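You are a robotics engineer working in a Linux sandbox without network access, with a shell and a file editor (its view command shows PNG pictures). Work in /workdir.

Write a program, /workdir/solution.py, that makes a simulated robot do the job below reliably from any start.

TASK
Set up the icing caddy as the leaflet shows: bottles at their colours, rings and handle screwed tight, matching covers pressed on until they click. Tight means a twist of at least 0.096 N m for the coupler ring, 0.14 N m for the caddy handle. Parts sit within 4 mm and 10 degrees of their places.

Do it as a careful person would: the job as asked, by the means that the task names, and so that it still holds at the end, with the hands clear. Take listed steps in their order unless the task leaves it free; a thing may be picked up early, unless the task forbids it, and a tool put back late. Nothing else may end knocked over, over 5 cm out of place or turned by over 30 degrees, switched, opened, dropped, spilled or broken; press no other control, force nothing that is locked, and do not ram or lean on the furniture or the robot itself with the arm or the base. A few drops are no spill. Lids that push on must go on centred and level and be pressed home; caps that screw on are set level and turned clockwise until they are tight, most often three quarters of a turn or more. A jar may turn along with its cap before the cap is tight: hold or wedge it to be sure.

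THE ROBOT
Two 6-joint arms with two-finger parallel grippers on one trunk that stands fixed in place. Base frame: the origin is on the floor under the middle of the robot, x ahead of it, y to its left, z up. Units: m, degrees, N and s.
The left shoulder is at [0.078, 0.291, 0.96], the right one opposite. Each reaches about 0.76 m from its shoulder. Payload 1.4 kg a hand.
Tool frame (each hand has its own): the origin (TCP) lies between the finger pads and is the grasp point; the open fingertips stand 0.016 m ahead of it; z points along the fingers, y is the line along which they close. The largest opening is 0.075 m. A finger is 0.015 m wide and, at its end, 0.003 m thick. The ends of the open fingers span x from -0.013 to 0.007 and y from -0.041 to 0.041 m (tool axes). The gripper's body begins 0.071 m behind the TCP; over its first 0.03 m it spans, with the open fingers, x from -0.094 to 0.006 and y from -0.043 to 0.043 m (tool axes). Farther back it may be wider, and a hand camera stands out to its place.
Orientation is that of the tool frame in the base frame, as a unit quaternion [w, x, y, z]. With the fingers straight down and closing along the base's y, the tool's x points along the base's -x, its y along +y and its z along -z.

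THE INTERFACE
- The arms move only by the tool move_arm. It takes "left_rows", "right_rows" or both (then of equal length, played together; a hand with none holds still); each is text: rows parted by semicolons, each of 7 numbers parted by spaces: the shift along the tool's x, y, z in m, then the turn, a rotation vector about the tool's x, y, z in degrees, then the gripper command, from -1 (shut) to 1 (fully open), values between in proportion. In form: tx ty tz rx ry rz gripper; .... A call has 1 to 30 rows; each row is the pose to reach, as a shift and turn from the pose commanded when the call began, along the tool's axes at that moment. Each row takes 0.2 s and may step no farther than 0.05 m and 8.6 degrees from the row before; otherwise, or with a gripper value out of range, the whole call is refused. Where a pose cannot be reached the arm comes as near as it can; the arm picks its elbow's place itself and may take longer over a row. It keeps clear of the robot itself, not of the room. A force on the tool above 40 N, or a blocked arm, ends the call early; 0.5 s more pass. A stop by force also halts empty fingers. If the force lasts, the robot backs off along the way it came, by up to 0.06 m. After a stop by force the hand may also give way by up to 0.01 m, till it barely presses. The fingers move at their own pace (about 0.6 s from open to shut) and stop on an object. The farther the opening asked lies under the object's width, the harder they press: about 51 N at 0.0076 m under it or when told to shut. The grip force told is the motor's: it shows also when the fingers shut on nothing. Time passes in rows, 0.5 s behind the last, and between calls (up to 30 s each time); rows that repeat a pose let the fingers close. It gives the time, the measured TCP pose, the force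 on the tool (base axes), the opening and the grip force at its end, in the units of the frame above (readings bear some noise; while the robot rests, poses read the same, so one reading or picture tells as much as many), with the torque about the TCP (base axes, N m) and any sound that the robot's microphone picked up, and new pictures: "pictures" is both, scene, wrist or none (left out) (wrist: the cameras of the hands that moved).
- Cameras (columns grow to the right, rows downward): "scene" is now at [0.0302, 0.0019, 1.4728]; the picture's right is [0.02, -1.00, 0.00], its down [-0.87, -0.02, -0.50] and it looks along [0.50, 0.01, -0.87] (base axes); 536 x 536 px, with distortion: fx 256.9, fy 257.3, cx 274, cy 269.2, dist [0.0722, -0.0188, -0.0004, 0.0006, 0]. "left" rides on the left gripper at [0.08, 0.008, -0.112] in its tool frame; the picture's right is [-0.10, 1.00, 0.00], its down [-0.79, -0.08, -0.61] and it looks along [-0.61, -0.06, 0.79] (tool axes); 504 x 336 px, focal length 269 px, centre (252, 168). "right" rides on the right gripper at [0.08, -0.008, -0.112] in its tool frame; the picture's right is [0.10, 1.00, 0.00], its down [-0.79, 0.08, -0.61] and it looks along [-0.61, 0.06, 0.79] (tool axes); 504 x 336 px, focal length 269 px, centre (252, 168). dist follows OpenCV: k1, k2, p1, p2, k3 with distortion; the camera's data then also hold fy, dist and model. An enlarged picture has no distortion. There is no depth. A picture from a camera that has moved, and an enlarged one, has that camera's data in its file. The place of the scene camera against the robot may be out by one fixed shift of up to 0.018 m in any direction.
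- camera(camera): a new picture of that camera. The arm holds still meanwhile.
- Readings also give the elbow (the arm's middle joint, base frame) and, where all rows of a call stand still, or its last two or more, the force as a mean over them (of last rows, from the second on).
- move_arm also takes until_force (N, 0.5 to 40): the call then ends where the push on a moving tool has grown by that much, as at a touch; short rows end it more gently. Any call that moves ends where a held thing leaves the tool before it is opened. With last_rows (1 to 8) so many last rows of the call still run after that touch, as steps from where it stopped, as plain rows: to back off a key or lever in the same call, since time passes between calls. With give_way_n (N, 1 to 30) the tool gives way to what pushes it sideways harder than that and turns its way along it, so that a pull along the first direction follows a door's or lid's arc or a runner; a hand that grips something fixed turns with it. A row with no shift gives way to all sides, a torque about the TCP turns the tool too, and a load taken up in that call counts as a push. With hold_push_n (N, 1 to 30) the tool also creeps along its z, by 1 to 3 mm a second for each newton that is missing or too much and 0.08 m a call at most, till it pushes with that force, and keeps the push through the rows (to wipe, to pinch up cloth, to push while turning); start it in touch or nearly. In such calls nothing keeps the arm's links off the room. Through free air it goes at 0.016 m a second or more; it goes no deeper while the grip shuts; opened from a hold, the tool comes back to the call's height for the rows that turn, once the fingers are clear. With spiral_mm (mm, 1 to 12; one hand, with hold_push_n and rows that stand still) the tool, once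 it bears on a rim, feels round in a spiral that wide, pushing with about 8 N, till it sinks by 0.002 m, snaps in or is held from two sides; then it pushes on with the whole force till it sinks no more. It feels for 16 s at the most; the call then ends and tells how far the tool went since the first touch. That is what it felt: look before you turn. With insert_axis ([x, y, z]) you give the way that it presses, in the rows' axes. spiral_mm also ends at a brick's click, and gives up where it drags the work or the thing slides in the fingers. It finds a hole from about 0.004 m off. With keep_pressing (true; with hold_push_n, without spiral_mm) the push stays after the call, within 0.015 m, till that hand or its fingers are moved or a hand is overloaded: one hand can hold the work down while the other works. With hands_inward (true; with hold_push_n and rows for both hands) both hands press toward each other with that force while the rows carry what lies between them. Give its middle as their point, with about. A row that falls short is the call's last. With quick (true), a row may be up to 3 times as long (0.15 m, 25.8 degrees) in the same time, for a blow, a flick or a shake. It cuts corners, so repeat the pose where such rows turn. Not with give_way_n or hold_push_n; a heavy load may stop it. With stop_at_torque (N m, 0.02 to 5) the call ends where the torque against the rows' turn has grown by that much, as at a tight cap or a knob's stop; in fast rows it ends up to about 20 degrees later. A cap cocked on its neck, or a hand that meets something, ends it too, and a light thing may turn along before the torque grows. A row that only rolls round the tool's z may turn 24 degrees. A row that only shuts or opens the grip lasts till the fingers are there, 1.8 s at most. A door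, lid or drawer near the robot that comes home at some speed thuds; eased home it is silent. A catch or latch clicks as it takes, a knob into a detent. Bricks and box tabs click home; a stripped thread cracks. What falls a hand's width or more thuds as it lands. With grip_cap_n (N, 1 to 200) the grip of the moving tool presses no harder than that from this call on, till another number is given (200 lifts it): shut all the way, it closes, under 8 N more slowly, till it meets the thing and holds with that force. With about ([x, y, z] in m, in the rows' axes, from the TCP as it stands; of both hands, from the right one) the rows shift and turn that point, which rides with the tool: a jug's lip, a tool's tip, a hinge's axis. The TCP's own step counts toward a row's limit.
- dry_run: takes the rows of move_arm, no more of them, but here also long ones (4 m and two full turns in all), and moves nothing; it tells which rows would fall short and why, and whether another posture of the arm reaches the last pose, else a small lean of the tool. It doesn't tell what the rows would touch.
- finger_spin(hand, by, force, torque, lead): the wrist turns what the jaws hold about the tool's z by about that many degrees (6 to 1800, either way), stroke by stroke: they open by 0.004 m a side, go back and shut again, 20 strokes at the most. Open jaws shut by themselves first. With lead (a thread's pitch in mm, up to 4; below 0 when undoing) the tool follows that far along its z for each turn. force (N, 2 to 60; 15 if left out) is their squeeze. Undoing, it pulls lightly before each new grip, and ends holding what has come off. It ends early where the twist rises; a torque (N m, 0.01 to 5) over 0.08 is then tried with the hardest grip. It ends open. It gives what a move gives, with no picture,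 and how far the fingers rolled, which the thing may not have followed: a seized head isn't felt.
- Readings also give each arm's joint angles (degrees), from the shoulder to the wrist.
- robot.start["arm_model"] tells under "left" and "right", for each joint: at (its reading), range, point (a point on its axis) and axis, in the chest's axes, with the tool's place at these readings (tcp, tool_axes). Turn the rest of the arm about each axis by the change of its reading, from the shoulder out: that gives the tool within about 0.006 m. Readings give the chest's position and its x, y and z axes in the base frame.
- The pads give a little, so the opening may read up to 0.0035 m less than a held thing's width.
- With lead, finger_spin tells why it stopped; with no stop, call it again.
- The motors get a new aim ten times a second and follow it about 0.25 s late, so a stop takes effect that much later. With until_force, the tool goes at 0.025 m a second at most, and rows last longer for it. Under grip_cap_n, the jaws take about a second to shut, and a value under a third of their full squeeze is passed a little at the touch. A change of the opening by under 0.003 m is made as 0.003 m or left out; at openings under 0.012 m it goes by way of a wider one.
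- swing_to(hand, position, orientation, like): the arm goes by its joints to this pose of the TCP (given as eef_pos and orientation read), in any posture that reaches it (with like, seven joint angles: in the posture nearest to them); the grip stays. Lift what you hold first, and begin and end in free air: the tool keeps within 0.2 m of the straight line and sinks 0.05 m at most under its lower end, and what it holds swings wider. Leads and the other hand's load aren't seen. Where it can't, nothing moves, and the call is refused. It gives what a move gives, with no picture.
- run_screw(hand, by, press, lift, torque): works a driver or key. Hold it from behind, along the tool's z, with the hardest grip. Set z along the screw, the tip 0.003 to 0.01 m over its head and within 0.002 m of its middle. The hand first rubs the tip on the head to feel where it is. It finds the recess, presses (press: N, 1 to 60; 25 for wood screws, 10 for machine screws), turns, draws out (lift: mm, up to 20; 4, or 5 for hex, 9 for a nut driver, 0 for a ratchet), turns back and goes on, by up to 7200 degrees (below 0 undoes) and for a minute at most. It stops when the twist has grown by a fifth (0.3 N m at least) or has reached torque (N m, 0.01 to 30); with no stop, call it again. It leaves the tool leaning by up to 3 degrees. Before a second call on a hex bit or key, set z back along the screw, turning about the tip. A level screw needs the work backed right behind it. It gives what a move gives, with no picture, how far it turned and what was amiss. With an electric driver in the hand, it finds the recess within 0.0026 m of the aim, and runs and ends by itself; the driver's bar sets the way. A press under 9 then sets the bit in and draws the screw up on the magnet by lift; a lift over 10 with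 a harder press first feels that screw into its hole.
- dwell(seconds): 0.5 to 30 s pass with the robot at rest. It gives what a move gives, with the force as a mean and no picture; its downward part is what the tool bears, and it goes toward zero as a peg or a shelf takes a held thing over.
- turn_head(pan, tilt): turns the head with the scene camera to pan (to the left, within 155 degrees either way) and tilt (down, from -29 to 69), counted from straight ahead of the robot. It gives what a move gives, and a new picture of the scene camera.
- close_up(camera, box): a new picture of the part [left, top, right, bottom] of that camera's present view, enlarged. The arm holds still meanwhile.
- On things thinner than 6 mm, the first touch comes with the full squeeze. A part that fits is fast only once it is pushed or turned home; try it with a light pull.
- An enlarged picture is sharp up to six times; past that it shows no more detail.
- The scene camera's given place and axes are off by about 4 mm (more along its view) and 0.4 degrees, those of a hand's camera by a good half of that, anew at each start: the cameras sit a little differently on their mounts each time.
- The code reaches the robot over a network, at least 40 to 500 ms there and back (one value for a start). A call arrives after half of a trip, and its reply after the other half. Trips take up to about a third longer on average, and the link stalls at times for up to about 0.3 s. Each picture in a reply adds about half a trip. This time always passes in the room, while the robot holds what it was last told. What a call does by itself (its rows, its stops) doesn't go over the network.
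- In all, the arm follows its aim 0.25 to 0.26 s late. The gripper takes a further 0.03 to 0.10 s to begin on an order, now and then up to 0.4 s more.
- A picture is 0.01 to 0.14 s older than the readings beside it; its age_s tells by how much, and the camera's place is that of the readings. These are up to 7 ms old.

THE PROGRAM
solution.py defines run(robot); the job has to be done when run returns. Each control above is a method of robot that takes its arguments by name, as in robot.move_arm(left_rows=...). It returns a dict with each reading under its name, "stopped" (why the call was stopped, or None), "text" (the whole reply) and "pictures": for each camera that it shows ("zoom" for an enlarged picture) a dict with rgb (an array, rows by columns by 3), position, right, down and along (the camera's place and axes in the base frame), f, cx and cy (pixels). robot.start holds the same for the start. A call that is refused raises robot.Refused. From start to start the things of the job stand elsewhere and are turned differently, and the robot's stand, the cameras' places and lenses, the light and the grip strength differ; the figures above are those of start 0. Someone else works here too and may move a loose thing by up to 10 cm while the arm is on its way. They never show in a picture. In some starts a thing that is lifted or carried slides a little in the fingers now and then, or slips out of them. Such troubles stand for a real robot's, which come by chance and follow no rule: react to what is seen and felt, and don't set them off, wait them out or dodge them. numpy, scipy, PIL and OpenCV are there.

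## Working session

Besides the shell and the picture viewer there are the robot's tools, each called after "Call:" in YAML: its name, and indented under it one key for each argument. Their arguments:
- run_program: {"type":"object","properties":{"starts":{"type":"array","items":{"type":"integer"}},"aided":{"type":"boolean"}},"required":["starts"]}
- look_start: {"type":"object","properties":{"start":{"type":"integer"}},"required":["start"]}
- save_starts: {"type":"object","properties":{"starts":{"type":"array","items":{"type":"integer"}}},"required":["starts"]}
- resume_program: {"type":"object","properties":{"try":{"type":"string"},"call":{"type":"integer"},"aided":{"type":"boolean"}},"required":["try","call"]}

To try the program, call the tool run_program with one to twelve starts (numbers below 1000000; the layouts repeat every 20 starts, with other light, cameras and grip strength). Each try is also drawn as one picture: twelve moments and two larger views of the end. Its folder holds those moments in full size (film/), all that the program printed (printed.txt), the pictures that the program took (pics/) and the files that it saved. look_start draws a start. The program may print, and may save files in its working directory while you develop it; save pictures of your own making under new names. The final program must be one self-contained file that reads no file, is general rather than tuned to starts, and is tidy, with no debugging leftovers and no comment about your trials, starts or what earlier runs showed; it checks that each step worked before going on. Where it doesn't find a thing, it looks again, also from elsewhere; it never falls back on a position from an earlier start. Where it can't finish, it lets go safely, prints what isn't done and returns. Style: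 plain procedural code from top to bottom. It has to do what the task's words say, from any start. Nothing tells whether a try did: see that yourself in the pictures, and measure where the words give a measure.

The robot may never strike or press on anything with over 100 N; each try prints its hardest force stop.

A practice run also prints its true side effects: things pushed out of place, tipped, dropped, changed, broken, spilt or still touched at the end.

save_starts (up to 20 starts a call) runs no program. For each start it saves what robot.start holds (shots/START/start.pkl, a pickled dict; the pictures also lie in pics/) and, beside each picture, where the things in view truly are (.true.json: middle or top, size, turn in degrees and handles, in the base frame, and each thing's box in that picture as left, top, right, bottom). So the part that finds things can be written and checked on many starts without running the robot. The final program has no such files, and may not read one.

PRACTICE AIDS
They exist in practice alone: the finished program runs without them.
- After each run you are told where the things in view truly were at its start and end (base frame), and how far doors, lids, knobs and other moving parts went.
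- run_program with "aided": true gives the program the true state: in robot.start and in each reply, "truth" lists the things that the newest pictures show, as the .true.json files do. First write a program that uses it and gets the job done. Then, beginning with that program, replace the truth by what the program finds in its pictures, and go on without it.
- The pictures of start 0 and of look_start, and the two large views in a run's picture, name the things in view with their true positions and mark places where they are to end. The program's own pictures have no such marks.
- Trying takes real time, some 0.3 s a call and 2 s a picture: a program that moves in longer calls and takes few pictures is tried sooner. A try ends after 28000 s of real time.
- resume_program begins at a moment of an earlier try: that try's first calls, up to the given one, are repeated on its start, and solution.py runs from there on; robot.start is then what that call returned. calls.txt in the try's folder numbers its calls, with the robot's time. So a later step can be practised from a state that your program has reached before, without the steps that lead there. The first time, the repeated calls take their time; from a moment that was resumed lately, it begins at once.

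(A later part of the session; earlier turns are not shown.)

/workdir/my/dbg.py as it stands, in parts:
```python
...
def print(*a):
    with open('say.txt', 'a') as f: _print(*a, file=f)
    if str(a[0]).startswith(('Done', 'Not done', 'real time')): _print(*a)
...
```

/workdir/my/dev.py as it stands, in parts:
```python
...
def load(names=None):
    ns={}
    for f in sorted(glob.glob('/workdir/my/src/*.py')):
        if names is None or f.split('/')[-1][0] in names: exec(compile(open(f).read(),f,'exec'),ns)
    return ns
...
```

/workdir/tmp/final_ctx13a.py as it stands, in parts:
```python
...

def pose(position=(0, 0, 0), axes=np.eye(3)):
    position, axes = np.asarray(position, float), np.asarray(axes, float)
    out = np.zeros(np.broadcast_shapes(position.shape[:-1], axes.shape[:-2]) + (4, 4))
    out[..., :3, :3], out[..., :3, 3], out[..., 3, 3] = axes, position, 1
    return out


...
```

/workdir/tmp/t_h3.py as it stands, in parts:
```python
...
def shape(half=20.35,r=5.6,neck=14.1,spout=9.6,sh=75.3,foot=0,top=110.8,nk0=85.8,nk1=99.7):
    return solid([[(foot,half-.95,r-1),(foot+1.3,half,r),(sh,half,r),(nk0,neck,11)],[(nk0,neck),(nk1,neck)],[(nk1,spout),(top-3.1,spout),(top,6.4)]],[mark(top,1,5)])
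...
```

View /workdir/runs/041_start400/film.png

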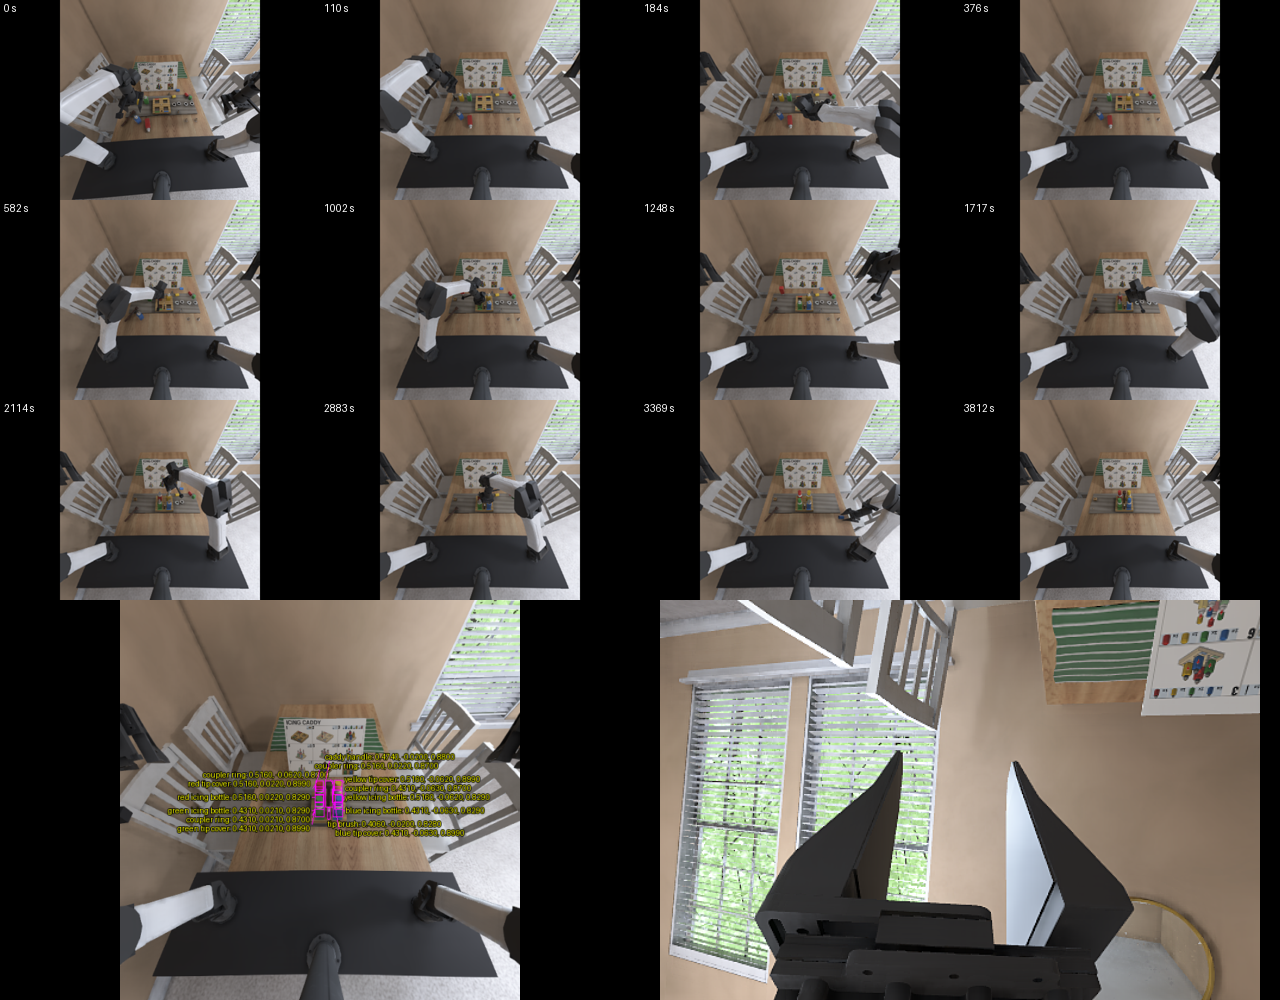

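Call:
run_program:
  starts: [402,403,404,405,406,407,408,409,410,411]
  aided: false

```text
start 402: the program ran to its end; ended at 3396 s after 1470 calls; force stops 0; side effects: none; picture: runs/042_start402/film.png
truly, at the start (base frame, m): red icing bottle middle [0.425, 0.23, 0.821], turned -90.0 degrees; icing tip middle [0.343, 0.246, 0.764], turned 103.0 degrees; yellow icing bottle middle [0.53, 0.31, 0.821], turned -90.0 degrees; icing tip middle [0.365, -0.159, 0.773], turned -152.0 degrees; green icing bottle middle [0.53, 0.23, 0.821], turned -90.0 degrees; icing tip middle [0.414, -0.091, 0.785], turned -90.0 degrees; blue icing bottle middle [0.425, 0.31, 0.821], turned -90.0 degrees; icing tip middle [0.32, -0.129, 0.773], turned -87.0 degrees; tip brush middle [0.53, 0.38, 0.82], turned -90.0 degrees; coupler ring middle [0.485, -0.05, 0.774], turned -90.0 degrees; red tip cover middle [0.555, -0.17, 0.786], turned -90.0 degrees; coupler ring middle [0.485, -0.11, 0.774], turned -90.0 degrees; yellow tip cover middle [0.596, -0.048, 0.781], turned 127.0 degrees; coupler ring middle [0.485, -0.17, 0.774], turned -90.0 degrees; green tip cover middle [0.657, -0.176, 0.769], turned 75.0 degrees; coupler ring middle [0.485, -0.23, 0.774], turned -90.0 degrees
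truly, at the end (base frame, m): red icing bottle middle [0.516, 0.122, 0.829], turned -91.0 degrees; icing tip middle [0.432, 0.039, 0.893], turned -73.0 degrees; yellow icing bottle middle [0.516, 0.038, 0.829], turned -92.0 degrees; green icing bottle middle [0.432, 0.122, 0.829], turned 178.0 degrees; icing tip middle [0.432, 0.122, 0.893], turned -84.0 degrees; blue icing bottle middle [0.432, 0.039, 0.829], turned 178.0 degrees; tip brush middle [0.406, 0.08, 0.828], turned -116.0 degrees; coupler ring middle [0.516, 0.122, 0.87], turned -90.0 degrees; red tip cover middle [0.516, 0.122, 0.899], turned -61.0 degrees; coupler ring middle [0.516, 0.038, 0.87], turned -92.0 degrees; yellow tip cover middle [0.516, 0.038, 0.899], turned 163.0 degrees; coupler ring middle [0.432, 0.122, 0.87], turned -32.0 degrees; green tip cover middle [0.432, 0.122, 0.899], turned 75.0 degrees; coupler ring middle [0.432, 0.039, 0.87], turned -55.0 degrees; blue tip cover middle [0.432, 0.039, 0.899], turned -173.0 degrees; caddy handle middle [0.474, 0.08, 0.88], turned 152.0 degrees
Setback: the ring is not where it was.
Setback: the blue cover lies badly in the fingers.
Done.

start 403: the program ran to its end; ended at 3238 s after 1435 calls; force stops 0; side effects: none; picture: runs/042_start403/film.png
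truly, at the start (base frame, m): red icing bottle middle [0.425, 0.13, 0.821], turned -90.0 degrees; icing tip middle [0.415, -0.15, 0.785], turned -90.0 degrees; yellow icing bottle middle [0.731, 0.248, 0.774], turned 153.0 degrees; icing tip middle [0.392, -0.282, 0.785], turned 8.0 degrees; green icing bottle middle [0.67, 0.073, 0.796], turned 77.0 degrees; icing tip middle [0.343, -0.263, 0.773], turned 157.0 degrees; blue icing bottle middle [0.425, 0.21, 0.821], turned -90.0 degrees; icing tip middle [0.324, -0.196, 0.773], turned 178.0 degrees; coupler ring middle [0.485, -0.15, 0.774], turned -90.0 degrees; red tip cover middle [0.575, -0.272, 0.781], turned 92.0 degrees; coupler ring middle [0.501, -0.207, 0.774], turned -24.0 degrees; yellow tip cover middle [0.663, -0.096, 0.77], turned -53.0 degrees; coupler ring middle [0.46, -0.268, 0.774], turned -17.0 degrees; green tip cover middle [0.555, -0.33, 0.786], turned -90.0 degrees; coupler ring middle [0.485, -0.33, 0.774], turned -90.0 degrees; blue tip cover middle [0.6, -0.191, 0.781], turned -78.0 degrees
truly, at the end (base frame, m): red icing bottle middle [0.515, 0.02, 0.829], turned -90.0 degrees; icing tip middle [0.431, -0.063, 0.893], turned -77.0 degrees; yellow icing bottle middle [0.515, -0.063, 0.829], turned -2.0 degrees; green icing bottle middle [0.431, 0.02, 0.829], turned 0.0 degrees; blue icing bottle middle [0.431, -0.063, 0.829], turned -91.0 degrees; icing tip middle [0.515, 0.02, 0.893], turned -143.0 degrees; tip brush middle [0.406, -0.021, 0.828], turned -105.0 degrees; coupler ring middle [0.515, -0.063, 0.87], turned -47.0 degrees; red tip cover middle [0.515, 0.02, 0.899], turned -148.0 degrees; coupler ring middle [0.431, -0.063, 0.87], turned 53.0 degrees; yellow tip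 cover middle [0.516, -0.064, 0.899], turned 155.0 degrees; coupler ring middle [0.515, 0.02, 0.87], turned 58.0 degrees; green tip cover middle [0.432, 0.02, 0.899], turned -44.0 degrees; coupler ring middle [0.431, 0.02, 0.87], turned 0.0 degrees; blue tip cover middle [0.431, -0.063, 0.899], turned -65.0 degrees; caddy handle middle [0.474, -0.021, 0.88], turned -90.0 degrees
Done.

start 404: the program ran to its end; ended at 3484 s after 1524 calls; force stops 0; side effects: none; picture: runs/042_start404/film.png
truly, at the start (base frame, m): red icing bottle middle [0.425, 0.13, 0.821], turned -90.0 degrees; icing tip middle [0.385, -0.157, 0.785], turned -63.0 degrees; yellow icing bottle middle [0.53, 0.21, 0.821], turned -90.0 degrees; icing tip middle [0.327, -0.208, 0.773], turned -45.0 degrees; green icing bottle middle [0.642, 0.124, 0.809], turned 95.0 degrees; icing tip middle [0.336, -0.264, 0.773], turned -152.0 degrees; blue icing bottle middle [0.425, 0.21, 0.821], turned -90.0 degrees; icing tip middle [0.429, -0.269, 0.785], turned 157.0 degrees; coupler ring middle [0.485, -0.15, 0.774], turned -90.0 degrees; red tip cover middle [0.59, -0.276, 0.781], turned 112.0 degrees; coupler ring middle [0.485, -0.21, 0.774], turned -90.0 degrees; yellow tip cover middle [0.643, -0.133, 0.769], turned -155.0 degrees; coupler ring middle [0.485, -0.27, 0.774], turned -90.0 degrees; green tip cover middle [0.555, -0.33, 0.786], turned -90.0 degrees; coupler ring middle [0.485, -0.33, 0.774], turned -90.0 degrees; blue tip cover middle [0.577, -0.18, 0.781], turned 132.0 degrees
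truly, at the end (base frame, m): red icing bottle middle [0.516, 0.021, 0.829], turned -93.0 degrees; icing tip middle [0.432, 0.022, 0.893], turned -81.0 degrees; yellow icing bottle middle [0.516, -0.063, 0.829], turned -93.0 degrees; icing tip middle [0.516, 0.022, 0.893], turned -17.0 degrees; green icing bottle middle [0.432, 0.021, 0.829], turned -2.0 degrees; blue icing bottle middle [0.432, -0.062, 0.829], turned 178.0 degrees; icing tip middle [0.432, -0.062, 0.893], turned -174.0 degrees; tip brush middle [0.407, -0.02, 0.828], turned -135.0 degrees; coupler ring middle [0.432, -0.062, 0.87], turned -137.0 degrees; red tip cover middle [0.516, 0.022, 0.899], turned 179.0 degrees; coupler ring middle [0.432, 0.021, 0.87], turned -150.0 degrees; yellow tip cover middle [0.516, -0.062, 0.899], turned -122.0 degrees; coupler ring middle [0.516, -0.063, 0.87], turned -62.0 degrees; green tip cover middle [0.432, 0.022, 0.899], turned -45.0 degrees; coupler ring middle [0.516, 0.021, 0.87], turned -17.0 degrees; blue tip cover middle [0.432, -0.062, 0.899], turned 136.0 degrees
Setback: the yellow cover is not where it was.
Setback: the blue cover does not go on its seat.
Setback: a move is out of reach.
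Done.

start 405: the program ran to its end; ended at 3151 s after 1464 calls; force stops 0; side effects: none; picture: runs/042_start405/film.png
truly, at the start (base frame, m): red icing bottle middle [0.425, 0.08, 0.821], turned -90.0 degrees; icing tip middle [0.352, -0.187, 0.773], turned -44.0 degrees; yellow icing bottle middle [0.53, 0.16, 0.821], turned -90.0 degrees; icing tip middle [0.359, -0.351, 0.773], turned 25.0 degrees; green icing bottle middle [0.53, 0.08, 0.821], turned -90.0 degrees; icing tip middle [0.567, -0.266, 0.785], turned -90.0 degrees; blue icing bottle middle [0.354, 0.141, 0.809], turned 86.0 degrees; icing tip middle [0.341, -0.266, 0.773], turned 103.0 degrees; tip brush middle [0.53, 0.23, 0.82], turned -90.0 degrees; coupler ring middle [0.485, -0.2, 0.774], turned -90.0 degrees; red tip cover middle [0.603, -0.351, 0.781], turned -67.0 degrees; coupler ring middle [0.469, -0.264, 0.774], turned -25.0 degrees; yellow tip cover middle [0.599, -0.12, 0.781], turned 5.0 degrees; coupler ring middle [0.485, -0.32, 0.774], turned -90.0 degrees; green tip cover middle [0.555, -0.38, 0.786], turned -90.0 degrees; coupler ring middle [0.485, -0.38, 0.774], turned -90.0 degrees
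truly, at the end (base frame, m): red icing bottle middle [0.516, -0.029, 0.829], turned -93.0 degrees; yellow icing bottle middle [0.516, -0.112, 0.829], turned -3.0 degrees; green icing bottle middle [0.432, -0.029, 0.829], turned 179.0 degrees; blue icing bottle middle [0.432, -0.112, 0.829], turned 88.0 degrees; tip brush middle [0.406, -0.07, 0.828], turned -120.0 degrees; coupler ring middle [0.516, -0.029, 0.87], turned -48.0 degrees; red tip cover middle [0.515, -0.029, 0.899], turned -150.0 degrees; coupler ring middle [0.432, -0.112, 0.87], turned 17.0 degrees; yellow tip cover middle [0.516, -0.113, 0.899], turned -73.0 degrees; coupler ring middle [0.432, -0.029, 0.87], turned -17.0 degrees; green tip cover middle [0.433, -0.028, 0.899], turned -45.0 degrees; coupler ring middle [0.516, -0.112, 0.87], turned -33.0 degrees; blue tip cover middle [0.432, -0.112, 0.899], turned 22.0 degrees; caddy handle middle [0.474, -0.07, 0.88], turned -177.0 degrees
Setback: the ring is not where it was.
Setback: the fingers did not get the handle.
Setback: the fingers did not get the handle.
Done.

start 406: the program ran to its end; ended at 3455 s after 1475 calls; force stops 0; side effects: none; picture: runs/042_start406/film.png
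truly, at the start (base frame, m): red icing bottle middle [0.425, 0.08, 0.821], turned -90.0 degrees; icing tip middle [0.34, 0.053, 0.764], turned 100.0 degrees; yellow icing bottle middle [0.53, 0.16, 0.821], turned -90.0 degrees; icing tip middle [0.394, -0.36, 0.785], turned -89.0 degrees; green icing bottle middle [0.53, 0.08, 0.821], turned -90.0 degrees; icing tip middle [0.357, -0.292, 0.773], turned 100.0 degrees; blue icing bottle middle [0.288, 0.215, 0.774], turned -180.0 degrees; icing tip middle [0.331, -0.246, 0.773], turned -59.0 degrees; coupler ring middle [0.485, -0.2, 0.774], turned -90.0 degrees; red tip cover middle [0.643, -0.326, 0.769], turned -175.0 degrees; coupler ring middle [0.485, -0.26, 0.774], turned -90.0 degrees; yellow tip cover middle [0.587, -0.196, 0.781], turned 55.0 degrees; coupler ring middle [0.485, -0.32, 0.774], turned -90.0 degrees; green tip cover middle [0.577, -0.346, 0.781], turned -41.0 degrees; coupler ring middle [0.485, -0.38, 0.774], turned -90.0 degrees; blue tip cover middle [0.544, -0.29, 0.781], turned -61.0 degrees
truly, at the end (base frame, m): red icing bottle middle [0.515, -0.028, 0.829], turned -92.0 degrees; icing tip middle [0.431, -0.114, 0.893], turned -167.0 degrees; yellow icing bottle middle [0.515, -0.113, 0.829], turned -2.0 degrees; green icing bottle middle [0.432, -0.029, 0.829], turned 177.0 degrees; blue icing bottle middle [0.431, -0.113, 0.829], turned -90.0 degrees; tip brush middle [0.406, -0.07, 0.828], turned -106.0 degrees; coupler ring middle [0.431, -0.113, 0.87], turned -31.0 degrees; red tip cover middle [0.516, -0.028, 0.899], turned 126.0 degrees; coupler ring middle [0.515, -0.113, 0.87], turned -17.0 degrees; yellow tip cover middle [0.515, -0.113, 0.899], turned -89.0 degrees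; coupler ring middle [0.515, -0.028, 0.87], turned -26.0 degrees; green tip cover middle [0.431, -0.029, 0.899], turned 149.0 degrees; coupler ring middle [0.432, -0.029, 0.87], turned -34.0 degrees; blue tip cover middle [0.431, -0.114, 0.899], turned -111.0 degrees; caddy handle middle [0.474, -0.071, 0.88], turned -120.0 degrees
Done.

start 407: the program ran to its end; ended at 3305 s after 1382 calls; force stops 0; side effects: none; picture: runs/042_start407/film.png
truly, at the start (base frame, m): red icing bottle middle [0.353, 0.148, 0.809], turned -90.0 degrees; icing tip middle [0.437, -0.131, 0.785], turned -6.0 degrees; yellow icing bottle middle [0.53, 0.26, 0.821], turned -90.0 degrees; icing tip middle [0.322, -0.203, 0.773], turned -29.0 degrees; green icing bottle middle [0.53, 0.18, 0.821], turned -90.0 degrees; icing tip middle [0.685, -0.211, 0.764], turned -67.0 degrees; blue icing bottle middle [0.345, 0.218, 0.809], turned -175.0 degrees; icing tip middle [0.415, -0.28, 0.785], turned -90.0 degrees; tip brush middle [0.53, 0.33, 0.82], turned -90.0 degrees; coupler ring middle [0.485, -0.1, 0.774], turned -90.0 degrees; red tip cover middle [0.555, -0.22, 0.786], turned -90.0 degrees; coupler ring middle [0.485, -0.16, 0.774], turned -90.0 degrees; yellow tip cover middle [0.607, -0.125, 0.781], turned 0.0 degrees; coupler ring middle [0.44, -0.219, 0.774], turned 159.0 degrees; green tip cover middle [0.555, -0.28, 0.786], turned -90.0 degrees; coupler ring middle [0.485, -0.28, 0.774], turned -90.0 degrees
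truly, at the end (base frame, m): red icing bottle middle [0.515, 0.071, 0.829], turned 0.0 degrees; icing tip middle [0.516, -0.012, 0.893], turned 15.0 degrees; yellow icing bottle middle [0.515, -0.012, 0.829], turned -91.0 degrees; green icing bottle middle [0.431, 0.072, 0.829], turned 179.0 degrees; blue icing bottle middle [0.431, -0.012, 0.829], turned 179.0 degrees; tip brush middle [0.406, 0.03, 0.828], turned -135.0 degrees; coupler ring middle [0.431, -0.012, 0.87], turned -31.0 degrees; red tip cover middle [0.515, 0.071, 0.899], turned -55.0 degrees; coupler ring middle [0.431, 0.072, 0.87], turned -16.0 degrees; yellow tip cover middle [0.516, -0.012, 0.899], turned -74.0 degrees; coupler ring middle [0.515, 0.071, 0.87], turned -180.0 degrees; green tip cover middle [0.432, 0.072, 0.899], turned -43.0 degrees; coupler ring middle [0.515, -0.012, 0.87], turned -16.0 degrees; blue tip cover middle [0.431, -0.012, 0.899], turned -59.0 degrees; caddy handle middle [0.474, 0.03, 0.88], turned 143.0 degrees
Setback: the tip is not where it was.
Setback: the yellow cover is hidden from the hand's camera.
Done.

start 408: the program ran to its end; ended at 2985 s after 1411 calls; force stops 0; side effects: none; picture: runs/042_start408/film.png
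truly, at the start (base frame, m): red icing bottle middle [0.425, 0.13, 0.821], turned -90.0 degrees; icing tip middle [0.355, -0.081, 0.773], turned 69.0 degrees; yellow icing bottle middle [0.53, 0.21, 0.821], turned -90.0 degrees; icing tip middle [0.414, -0.264, 0.785], turned 105.0 degrees; green icing bottle middle [0.693, 0.113, 0.798], turned 174.0 degrees; icing tip middle [0.315, -0.265, 0.773], turned -27.0 degrees; blue icing bottle middle [0.425, 0.21, 0.821], turned -90.0 degrees; icing tip middle [0.415, -0.33, 0.785], turned -90.0 degrees; tip brush middle [0.53, 0.28, 0.82], turned -90.0 degrees; coupler ring middle [0.485, -0.15, 0.774], turned -90.0 degrees; red tip cover middle [0.604, -0.251, 0.781], turned 0.0 degrees; coupler ring middle [0.485, -0.21, 0.774], turned -90.0 degrees; yellow tip cover middle [0.555, -0.15, 0.786], turned -90.0 degrees; coupler ring middle [0.485, -0.27, 0.774], turned -90.0 degrees; green tip cover middle [0.649, -0.304, 0.769], turned -1.0 degrees; coupler ring middle [0.485, -0.33, 0.774], turned -90.0 degrees
truly, at the end (base frame, m): red icing bottle middle [0.515, 0.023, 0.829], turned -90.0 degrees; icing tip middle [0.515, -0.063, 0.893], turned 75.0 degrees; yellow icing bottle middle [0.515, -0.062, 0.829], turned -91.0 degrees; icing tip middle [0.432, 0.022, 0.893], turned 141.0 degrees; green icing bottle middle [0.432, 0.022, 0.829], turned 87.0 degrees; blue icing bottle middle [0.431, -0.062, 0.829], turned 179.0 degrees; tip brush middle [0.406, -0.019, 0.828], turned -135.0 degrees; coupler ring middle [0.431, -0.062, 0.87], turned -31.0 degrees; red tip cover middle [0.515, 0.023, 0.899], turned 166.0 degrees; coupler ring middle [0.432, 0.022, 0.87], turned -19.0 degrees; yellow tip cover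 middle [0.515, -0.063, 0.899], turned -74.0 degrees; coupler ring middle [0.515, -0.062, 0.87], turned -17.0 degrees; green tip cover middle [0.432, 0.022, 0.899], turned 149.0 degrees; coupler ring middle [0.515, 0.023, 0.87], turned -16.0 degrees; blue tip cover middle [0.432, -0.062, 0.899], turned -74.0 degrees; caddy handle middle [0.474, -0.02, 0.88], turned 134.0 degrees
Done.

start 409: the program ran to its end; ended at 3162 s after 1459 calls; force stops 0; side effects: none; picture: runs/042_start409/film.png
truly, at the start (base frame, m): red icing bottle middle [0.354, 0.109, 0.809], turned -94.0 degrees; icing tip middle [0.387, -0.146, 0.785], turned 1.0 degrees; yellow icing bottle middle [0.53, 0.21, 0.821], turned -90.0 degrees; icing tip middle [0.359, -0.251, 0.773], turned -129.0 degrees; green icing bottle middle [0.53, 0.13, 0.821], turned -90.0 degrees; icing tip middle [0.59, -0.139, 0.785], turned 5.0 degrees; blue icing bottle middle [0.355, 0.184, 0.809], turned -8.0 degrees; icing tip middle [0.386, -0.19, 0.785], turned 120.0 degrees; coupler ring middle [0.485, -0.15, 0.774], turned -90.0 degrees; red tip cover middle [0.68, -0.223, 0.769], turned -146.0 degrees; coupler ring middle [0.485, -0.21, 0.774], turned -90.0 degrees; yellow tip cover middle [0.644, -0.142, 0.769], turned 18.0 degrees; coupler ring middle [0.485, -0.27, 0.774], turned -90.0 degrees; green tip cover middle [0.562, -0.306, 0.781], turned -94.0 degrees; coupler ring middle [0.485, -0.33, 0.774], turned -90.0 degrees; blue tip cover middle [0.567, -0.22, 0.781], turned 108.0 degrees
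truly, at the end (base frame, m): red icing bottle middle [0.516, 0.022, 0.829], turned 178.0 degrees; icing tip middle [0.515, -0.062, 0.893], turned 15.0 degrees; yellow icing bottle middle [0.516, -0.062, 0.829], turned -92.0 degrees; green icing bottle middle [0.432, 0.022, 0.829], turned 178.0 degrees; blue icing bottle middle [0.432, -0.062, 0.829], turned -3.0 degrees; icing tip middle [0.431, 0.022, 0.893], turned 151.0 degrees; tip brush middle [0.407, -0.02, 0.828], turned -134.0 degrees; coupler ring middle [0.516, 0.022, 0.87], turned -62.0 degrees; red tip cover middle [0.516, 0.021, 0.899], turned 121.0 degrees; coupler ring middle [0.516, -0.062, 0.87], turned -47.0 degrees; yellow tip cover middle [0.515, -0.062, 0.899], turned 142.0 degrees; coupler ring middle [0.432, 0.022, 0.87], turned -18.0 degrees; green tip cover middle [0.431, 0.022, 0.899], turned -118.0 degrees; coupler ring middle [0.432, -0.062, 0.87], turned -16.0 degrees; blue tip cover middle [0.431, -0.062, 0.899], turned -122.0 degrees; caddy handle middle [0.474, -0.02, 0.88], turned 135.0 degrees
Done.

start 410: the program ran to its end; ended at 4309 s after 1453 calls; force stops 0; side effects: icing tip blue on the floor; picture: runs/042_start410/film.png
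truly, at the start (base frame, m): red icing bottle middle [0.297, 0.113, 0.774], turned 88.0 degrees; icing tip middle [0.395, -0.141, 0.785], turned 124.0 degrees; yellow icing bottle middle [0.53, 0.21, 0.821], turned -90.0 degrees; icing tip middle [0.401, -0.217, 0.785], turned 135.0 degrees; green icing bottle middle [0.53, 0.13, 0.821], turned -90.0 degrees; icing tip middle [0.611, -0.287, 0.785], turned -29.0 degrees; blue icing bottle middle [0.277, 0.235, 0.774], turned -105.0 degrees; icing tip middle [0.316, -0.341, 0.773], turned -12.0 degrees; coupler ring middle [0.485, -0.15, 0.774], turned -90.0 degrees; red tip cover middle [0.543, -0.256, 0.781], turned -92.0 degrees; coupler ring middle [0.485, -0.21, 0.774], turned -90.0 degrees; yellow tip cover middle [0.619, -0.078, 0.781], turned 0.0 degrees; coupler ring middle [0.485, -0.27, 0.774], turned -90.0 degrees; green tip cover middle [0.555, -0.33, 0.786], turned -90.0 degrees; coupler ring middle [0.485, -0.33, 0.774], turned -90.0 degrees; blue tip cover middle [0.681, -0.177, 0.769], turned 180.0 degrees
truly, at the end (base frame, m): red icing bottle middle [0.516, 0.021, 0.829], turned -90.0 degrees; icing tip middle [0.516, 0.022, 0.893], turned 140.0 degrees; yellow icing bottle middle [0.518, -0.062, 0.829], turned -90.0 degrees; icing tip middle [0.518, -0.062, 0.893], turned 150.0 degrees; green icing bottle middle [0.432, 0.022, 0.829], turned 180.0 degrees; icing tip middle [0.431, 0.022, 0.893], turned 15.0 degrees; blue icing bottle middle [0.433, -0.062, 0.829], turned 180.0 degrees; tip brush middle [0.407, -0.02, 0.828], turned -135.0 degrees; coupler ring middle [0.488, -0.149, 0.774], turned -91.0 degrees; red tip cover middle [0.543, -0.256, 0.781], turned -92.0 degrees; coupler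 ring middle [0.485, -0.21, 0.774], turned -90.0 degrees; yellow tip cover middle [0.619, -0.078, 0.781], turned 0.0 degrees; coupler ring middle [0.485, -0.27, 0.774], turned -90.0 degrees; green tip cover middle [0.555, -0.33, 0.786], turned -90.0 degrees; coupler ring middle [0.485, -0.33, 0.774], turned -90.0 degrees; blue tip cover middle [0.681, -0.177, 0.769], turned 180.0 degrees
Setback: the blue bottle slipped out of the fingers.
Setback: the tip is not where it was.
Setback: the tip is not where it was.
Setback: the tip is not where it was.
Setback: the tip is not where it was.
Setback: the tip is not where it was.
Setback: the tip is not where it was.
Setback: the tip is not where it was.
Setback: the tip is not where it was.
Setback: neither a grip nor a push reaches the tip.
Setback: the tip was not found.
Setback: the fingers did not get the tip.
Setback: the tip is not where it was.
Setback: the tip is not where it was.
Setback: the fingers did not get the tip.
Setback: the tip is not where it was.
Setback: the tip is not where it was.
Setback: the tip was not found.
Setback: the tip is not where it was.
Setback: the fingers did not get the tip.
Setback: the fingers did not get the tip.
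Not done: tip at blue, ring at red, ring at yellow, ring at green, ring at blue, cover at red, cover at yellow, cover at green, cover at blue, handle

start 411: the program ran to its end; ended at 3384 s after 1609 calls; force stops 0; side effects: none; picture: runs/042_start411/film.png
truly, at the start (base frame, m): red icing bottle middle [0.352, 0.09, 0.809], turned 56.0 degrees; icing tip middle [0.359, -0.194, 0.773], turned 134.0 degrees; yellow icing bottle middle [0.53, 0.16, 0.821], turned -90.0 degrees; icing tip middle [0.538, -0.313, 0.785], turned 123.0 degrees; green icing bottle middle [0.53, 0.08, 0.821], turned -90.0 degrees; icing tip middle [0.334, -0.284, 0.764], turned -112.0 degrees; blue icing bottle middle [0.283, 0.181, 0.774], turned 177.0 degrees; icing tip middle [0.346, -0.326, 0.773], turned -179.0 degrees; tip brush middle [0.53, 0.23, 0.82], turned -90.0 degrees; coupler ring middle [0.485, -0.2, 0.774], turned -90.0 degrees; red tip cover middle [0.652, -0.345, 0.769], turned 103.0 degrees; coupler ring middle [0.485, -0.26, 0.774], turned -90.0 degrees; yellow tip cover middle [0.601, -0.116, 0.781], turned 40.0 degrees; coupler ring middle [0.485, -0.32, 0.774], turned -90.0 degrees; green tip cover middle [0.555, -0.38, 0.786], turned -90.0 degrees; coupler ring middle [0.485, -0.38, 0.774], turned -90.0 degrees
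truly, at the end (base frame, m): red icing bottle middle [0.516, -0.028, 0.829], turned -2.0 degrees; icing tip middle [0.517, -0.114, 0.893], turned 132.0 degrees; yellow icing bottle middle [0.517, -0.113, 0.829], turned -3.0 degrees; icing tip middle [0.432, -0.03, 0.893], turned 159.0 degrees; green icing bottle middle [0.432, -0.029, 0.829], turned 179.0 degrees; blue icing bottle middle [0.432, -0.113, 0.829], turned -92.0 degrees; tip brush middle [0.407, -0.071, 0.828], turned -105.0 degrees; coupler ring middle [0.432, -0.113, 0.87], turned -32.0 degrees; red tip cover middle [0.516, -0.028, 0.899], turned 114.0 degrees; coupler ring middle [0.432, -0.029, 0.87], turned -16.0 degrees; yellow tip cover middle [0.517, -0.114, 0.899], turned -75.0 degrees; coupler ring middle [0.517, -0.113, 0.87], turned -18.0 degrees; green tip cover middle [0.432, -0.03, 0.899], turned -45.0 degrees; coupler ring middle [0.516, -0.028, 0.87], turned -15.0 degrees; blue tip cover middle [0.432, -0.113, 0.899], turned -90.0 degrees; caddy handle middle [0.475, -0.071, 0.88], turned -120.0 degrees
Setback: the red cover lies otherwise than it seemed.
Setback: the red cover lies otherwise than it seemed.
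Setback: the red cover lies otherwise than it seemed.
Setback: the red cover lies badly in the fingers.
Done.
```

```bash
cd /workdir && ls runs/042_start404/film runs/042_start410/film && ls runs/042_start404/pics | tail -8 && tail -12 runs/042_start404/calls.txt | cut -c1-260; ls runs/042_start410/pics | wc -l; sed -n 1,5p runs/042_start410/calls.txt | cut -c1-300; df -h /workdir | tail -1
```

```text
runs/042_start404/film:
00_0s.png
01_75s.png
02_183s.png
03_300s.png
04_473s.png
05_899s.png
06_1109s.png
07_1518s.png
08_1873s.png
09_2311s.png
10_3158s.png
11_3484s.png

runs/042_start410/film:
00_0s.png
01_108s.png
02_181s.png
03_372s.png
04_730s.png
05_1118s.png
06_1391s.png
07_1907s.png
08_2608s.png
09_3384s.png
10_3757s.png
11_4309s.png
937_zoom.json
937_zoom.png
940_zoom.json
940_zoom.png
957_zoom.json
957_zoom.png
979_zoom.json
979_zoom.png
1513 3459.2 s move_arm
1514 3463.3 s move_arm
1515 3463.6 s close_up
1516 3465.3 s move_arm
1517 3466.7 s move_arm
1518 3467.8 s move_arm
1519 3471.6 s move_arm
1520 3471.8 s close_up
1521 3476.9 s move_arm
1522 3478.1 s move_arm
1523 3482.3 s move_arm
1524 3483.7 s move_arm
1294
1 0.9 s swing_to
2 4.5 s move_arm
3 5.5 s swing_to
4 8.7 s move_arm
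5 10.1 s turn_head
/dev/vda        252G   12G   70G  14% /
```

View /workdir/runs/042_start404/film.png

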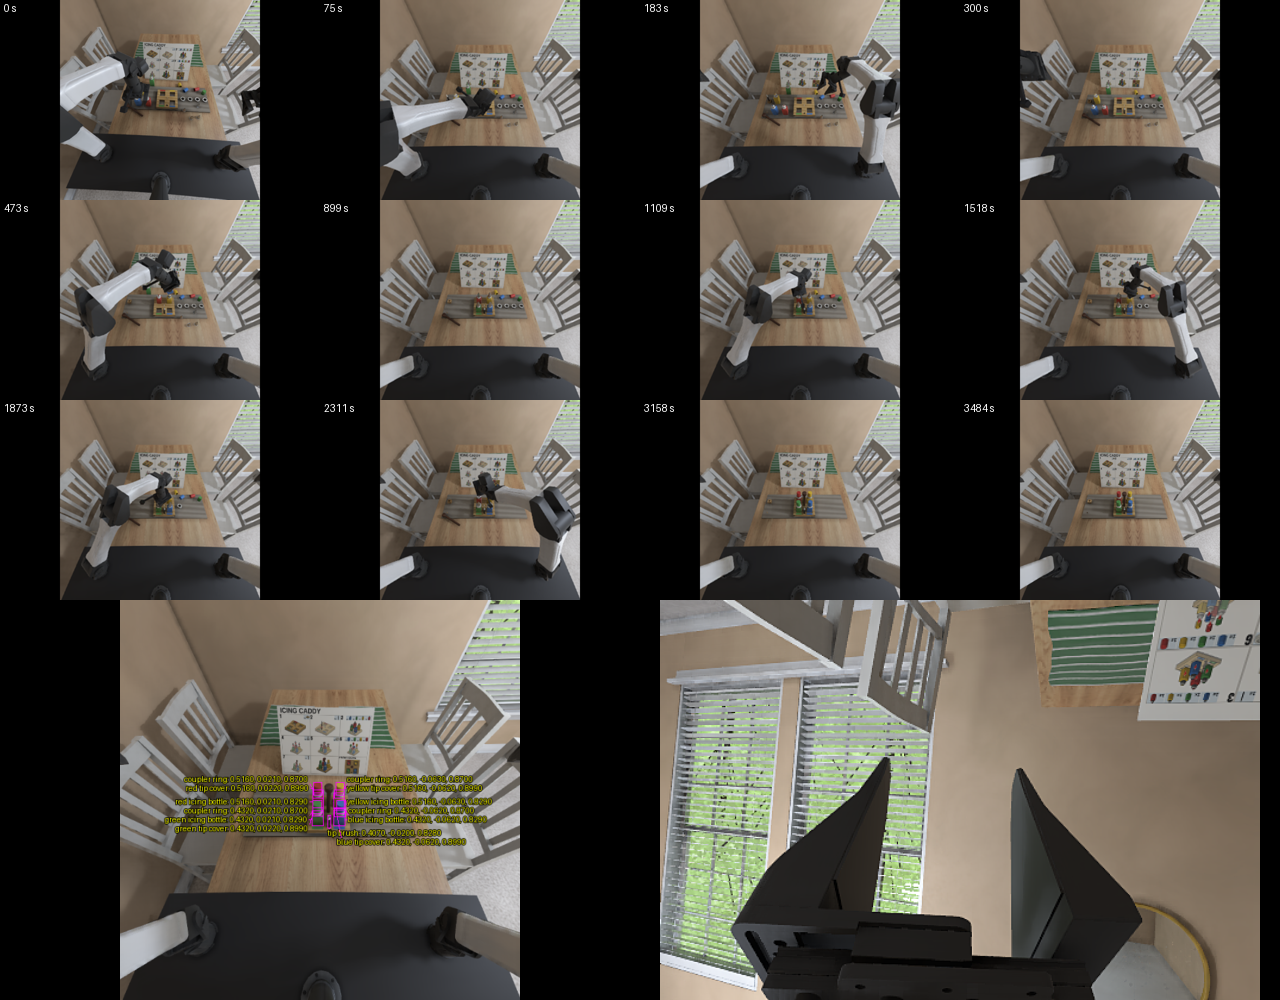

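View /workdir/runs/042_start410/film.png

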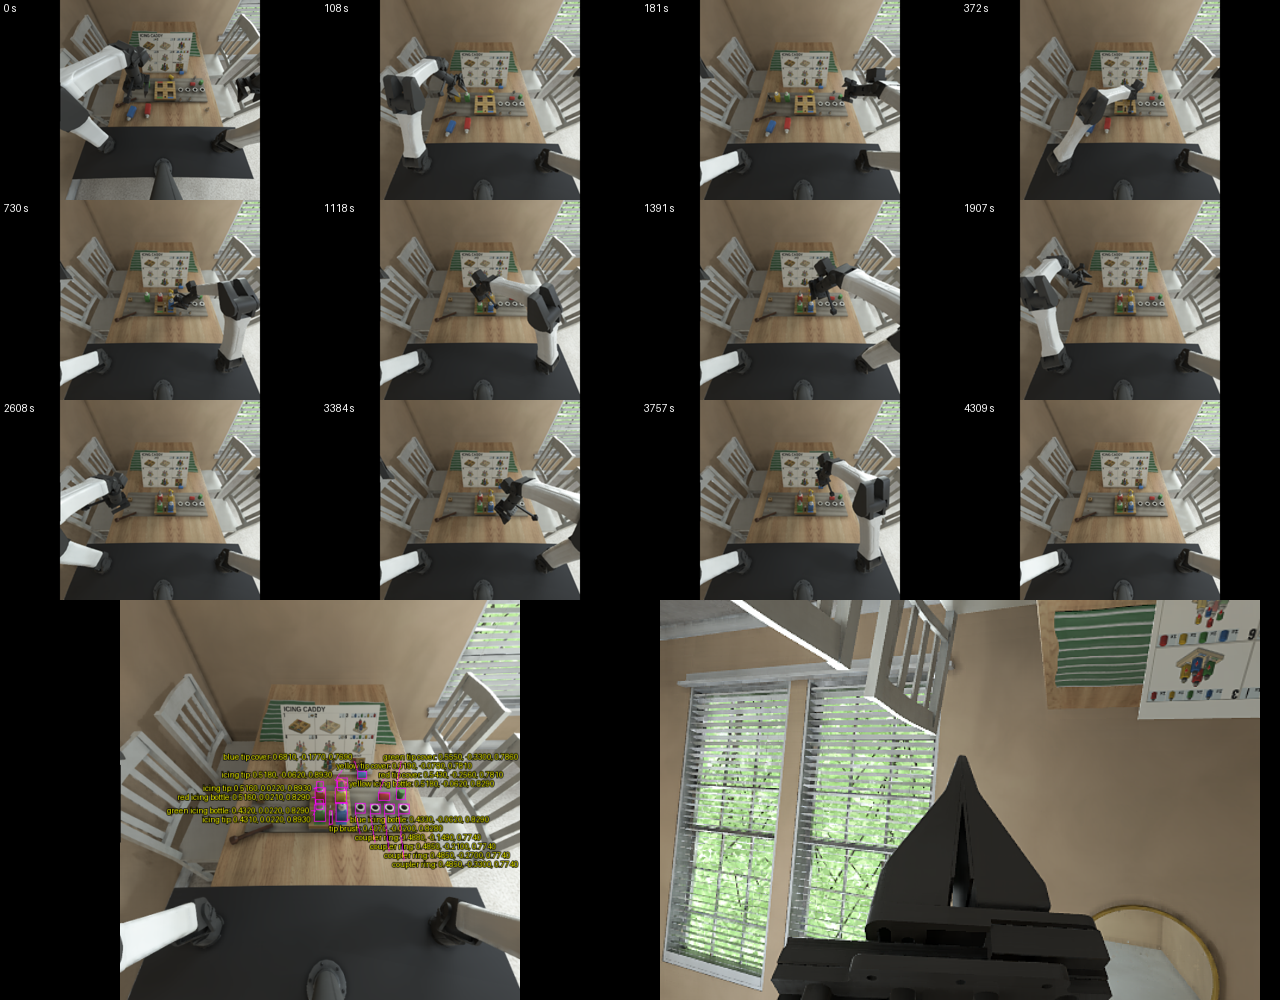

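```bash
cd /workdir && cat > tmp/v410.py <<'EOF'
import json, glob, os, numpy as np, cv2
run="runs/042_start410"
js=sorted(glob.glob(run+"/pics/*.json"), key=lambda p:int(os.path.basename(p).split("_")[0]))
print(open(js[5]).read()[:700])
calls={int(l.split()[0]):l.split()[1] for l in open(run+"/calls.txt") if l.split() and l.split()[0].isdigit()}
P=np.array([0.316,-0.341,0.773])
tiles=[]
for j in js:
    d=json.load(open(j)); n=int(os.path.basename(j).split("_")[0])
    pos=np.array(d["position"]); v=P-pos
    z=v@np.array(d["along"]); 
    if z<0.05: continue
    u=d["cx"]+d["f"]*(v@np.array(d["right"]))/z; w=d["cy"]+d["f"]*(v@np.array(d["down"]))/z
    im=cv2.imread(j[:-5]+".png"); 
    if not(0<u<im.shape[1] and 0<w<im.shape[0]): continue
    r=d["f"]*0.06/z
    M=np.array([[80/r,0,80-u*80/r],[0,80/r,80-w*80/r]])
    t=cv2.warpAffine(im,M,(160,160))
    cv2.putText(t,f"{n} {calls.get(n,'')}s {'H' if pos[2]>1.4 else 'w'}",(2,14),0,0.45,(0,255,255),1)
    tiles.append(t)
print(len(tiles))
tiles=tiles[:48]
while len(tiles)%8: tiles.append(tiles[0]*0)
cv2.imwrite("tmp/v410.png",np.vstack([np.hstack(tiles[i:i+8]) for i in range(0,len(tiles),8)]))
EOF
python3 tmp/v410.py
```

```text
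{"position": [0.037, -0.0, 1.4797], "right": [-0.0004, -1.0, 0.0], "down": [-0.8202, 0.0004, -0.5721], "along": [0.5721, -0.0003, -0.8202], "f": 1583.4, "cx": 229.2, "cy": 203.9, "age_s": 0.035}
100
```

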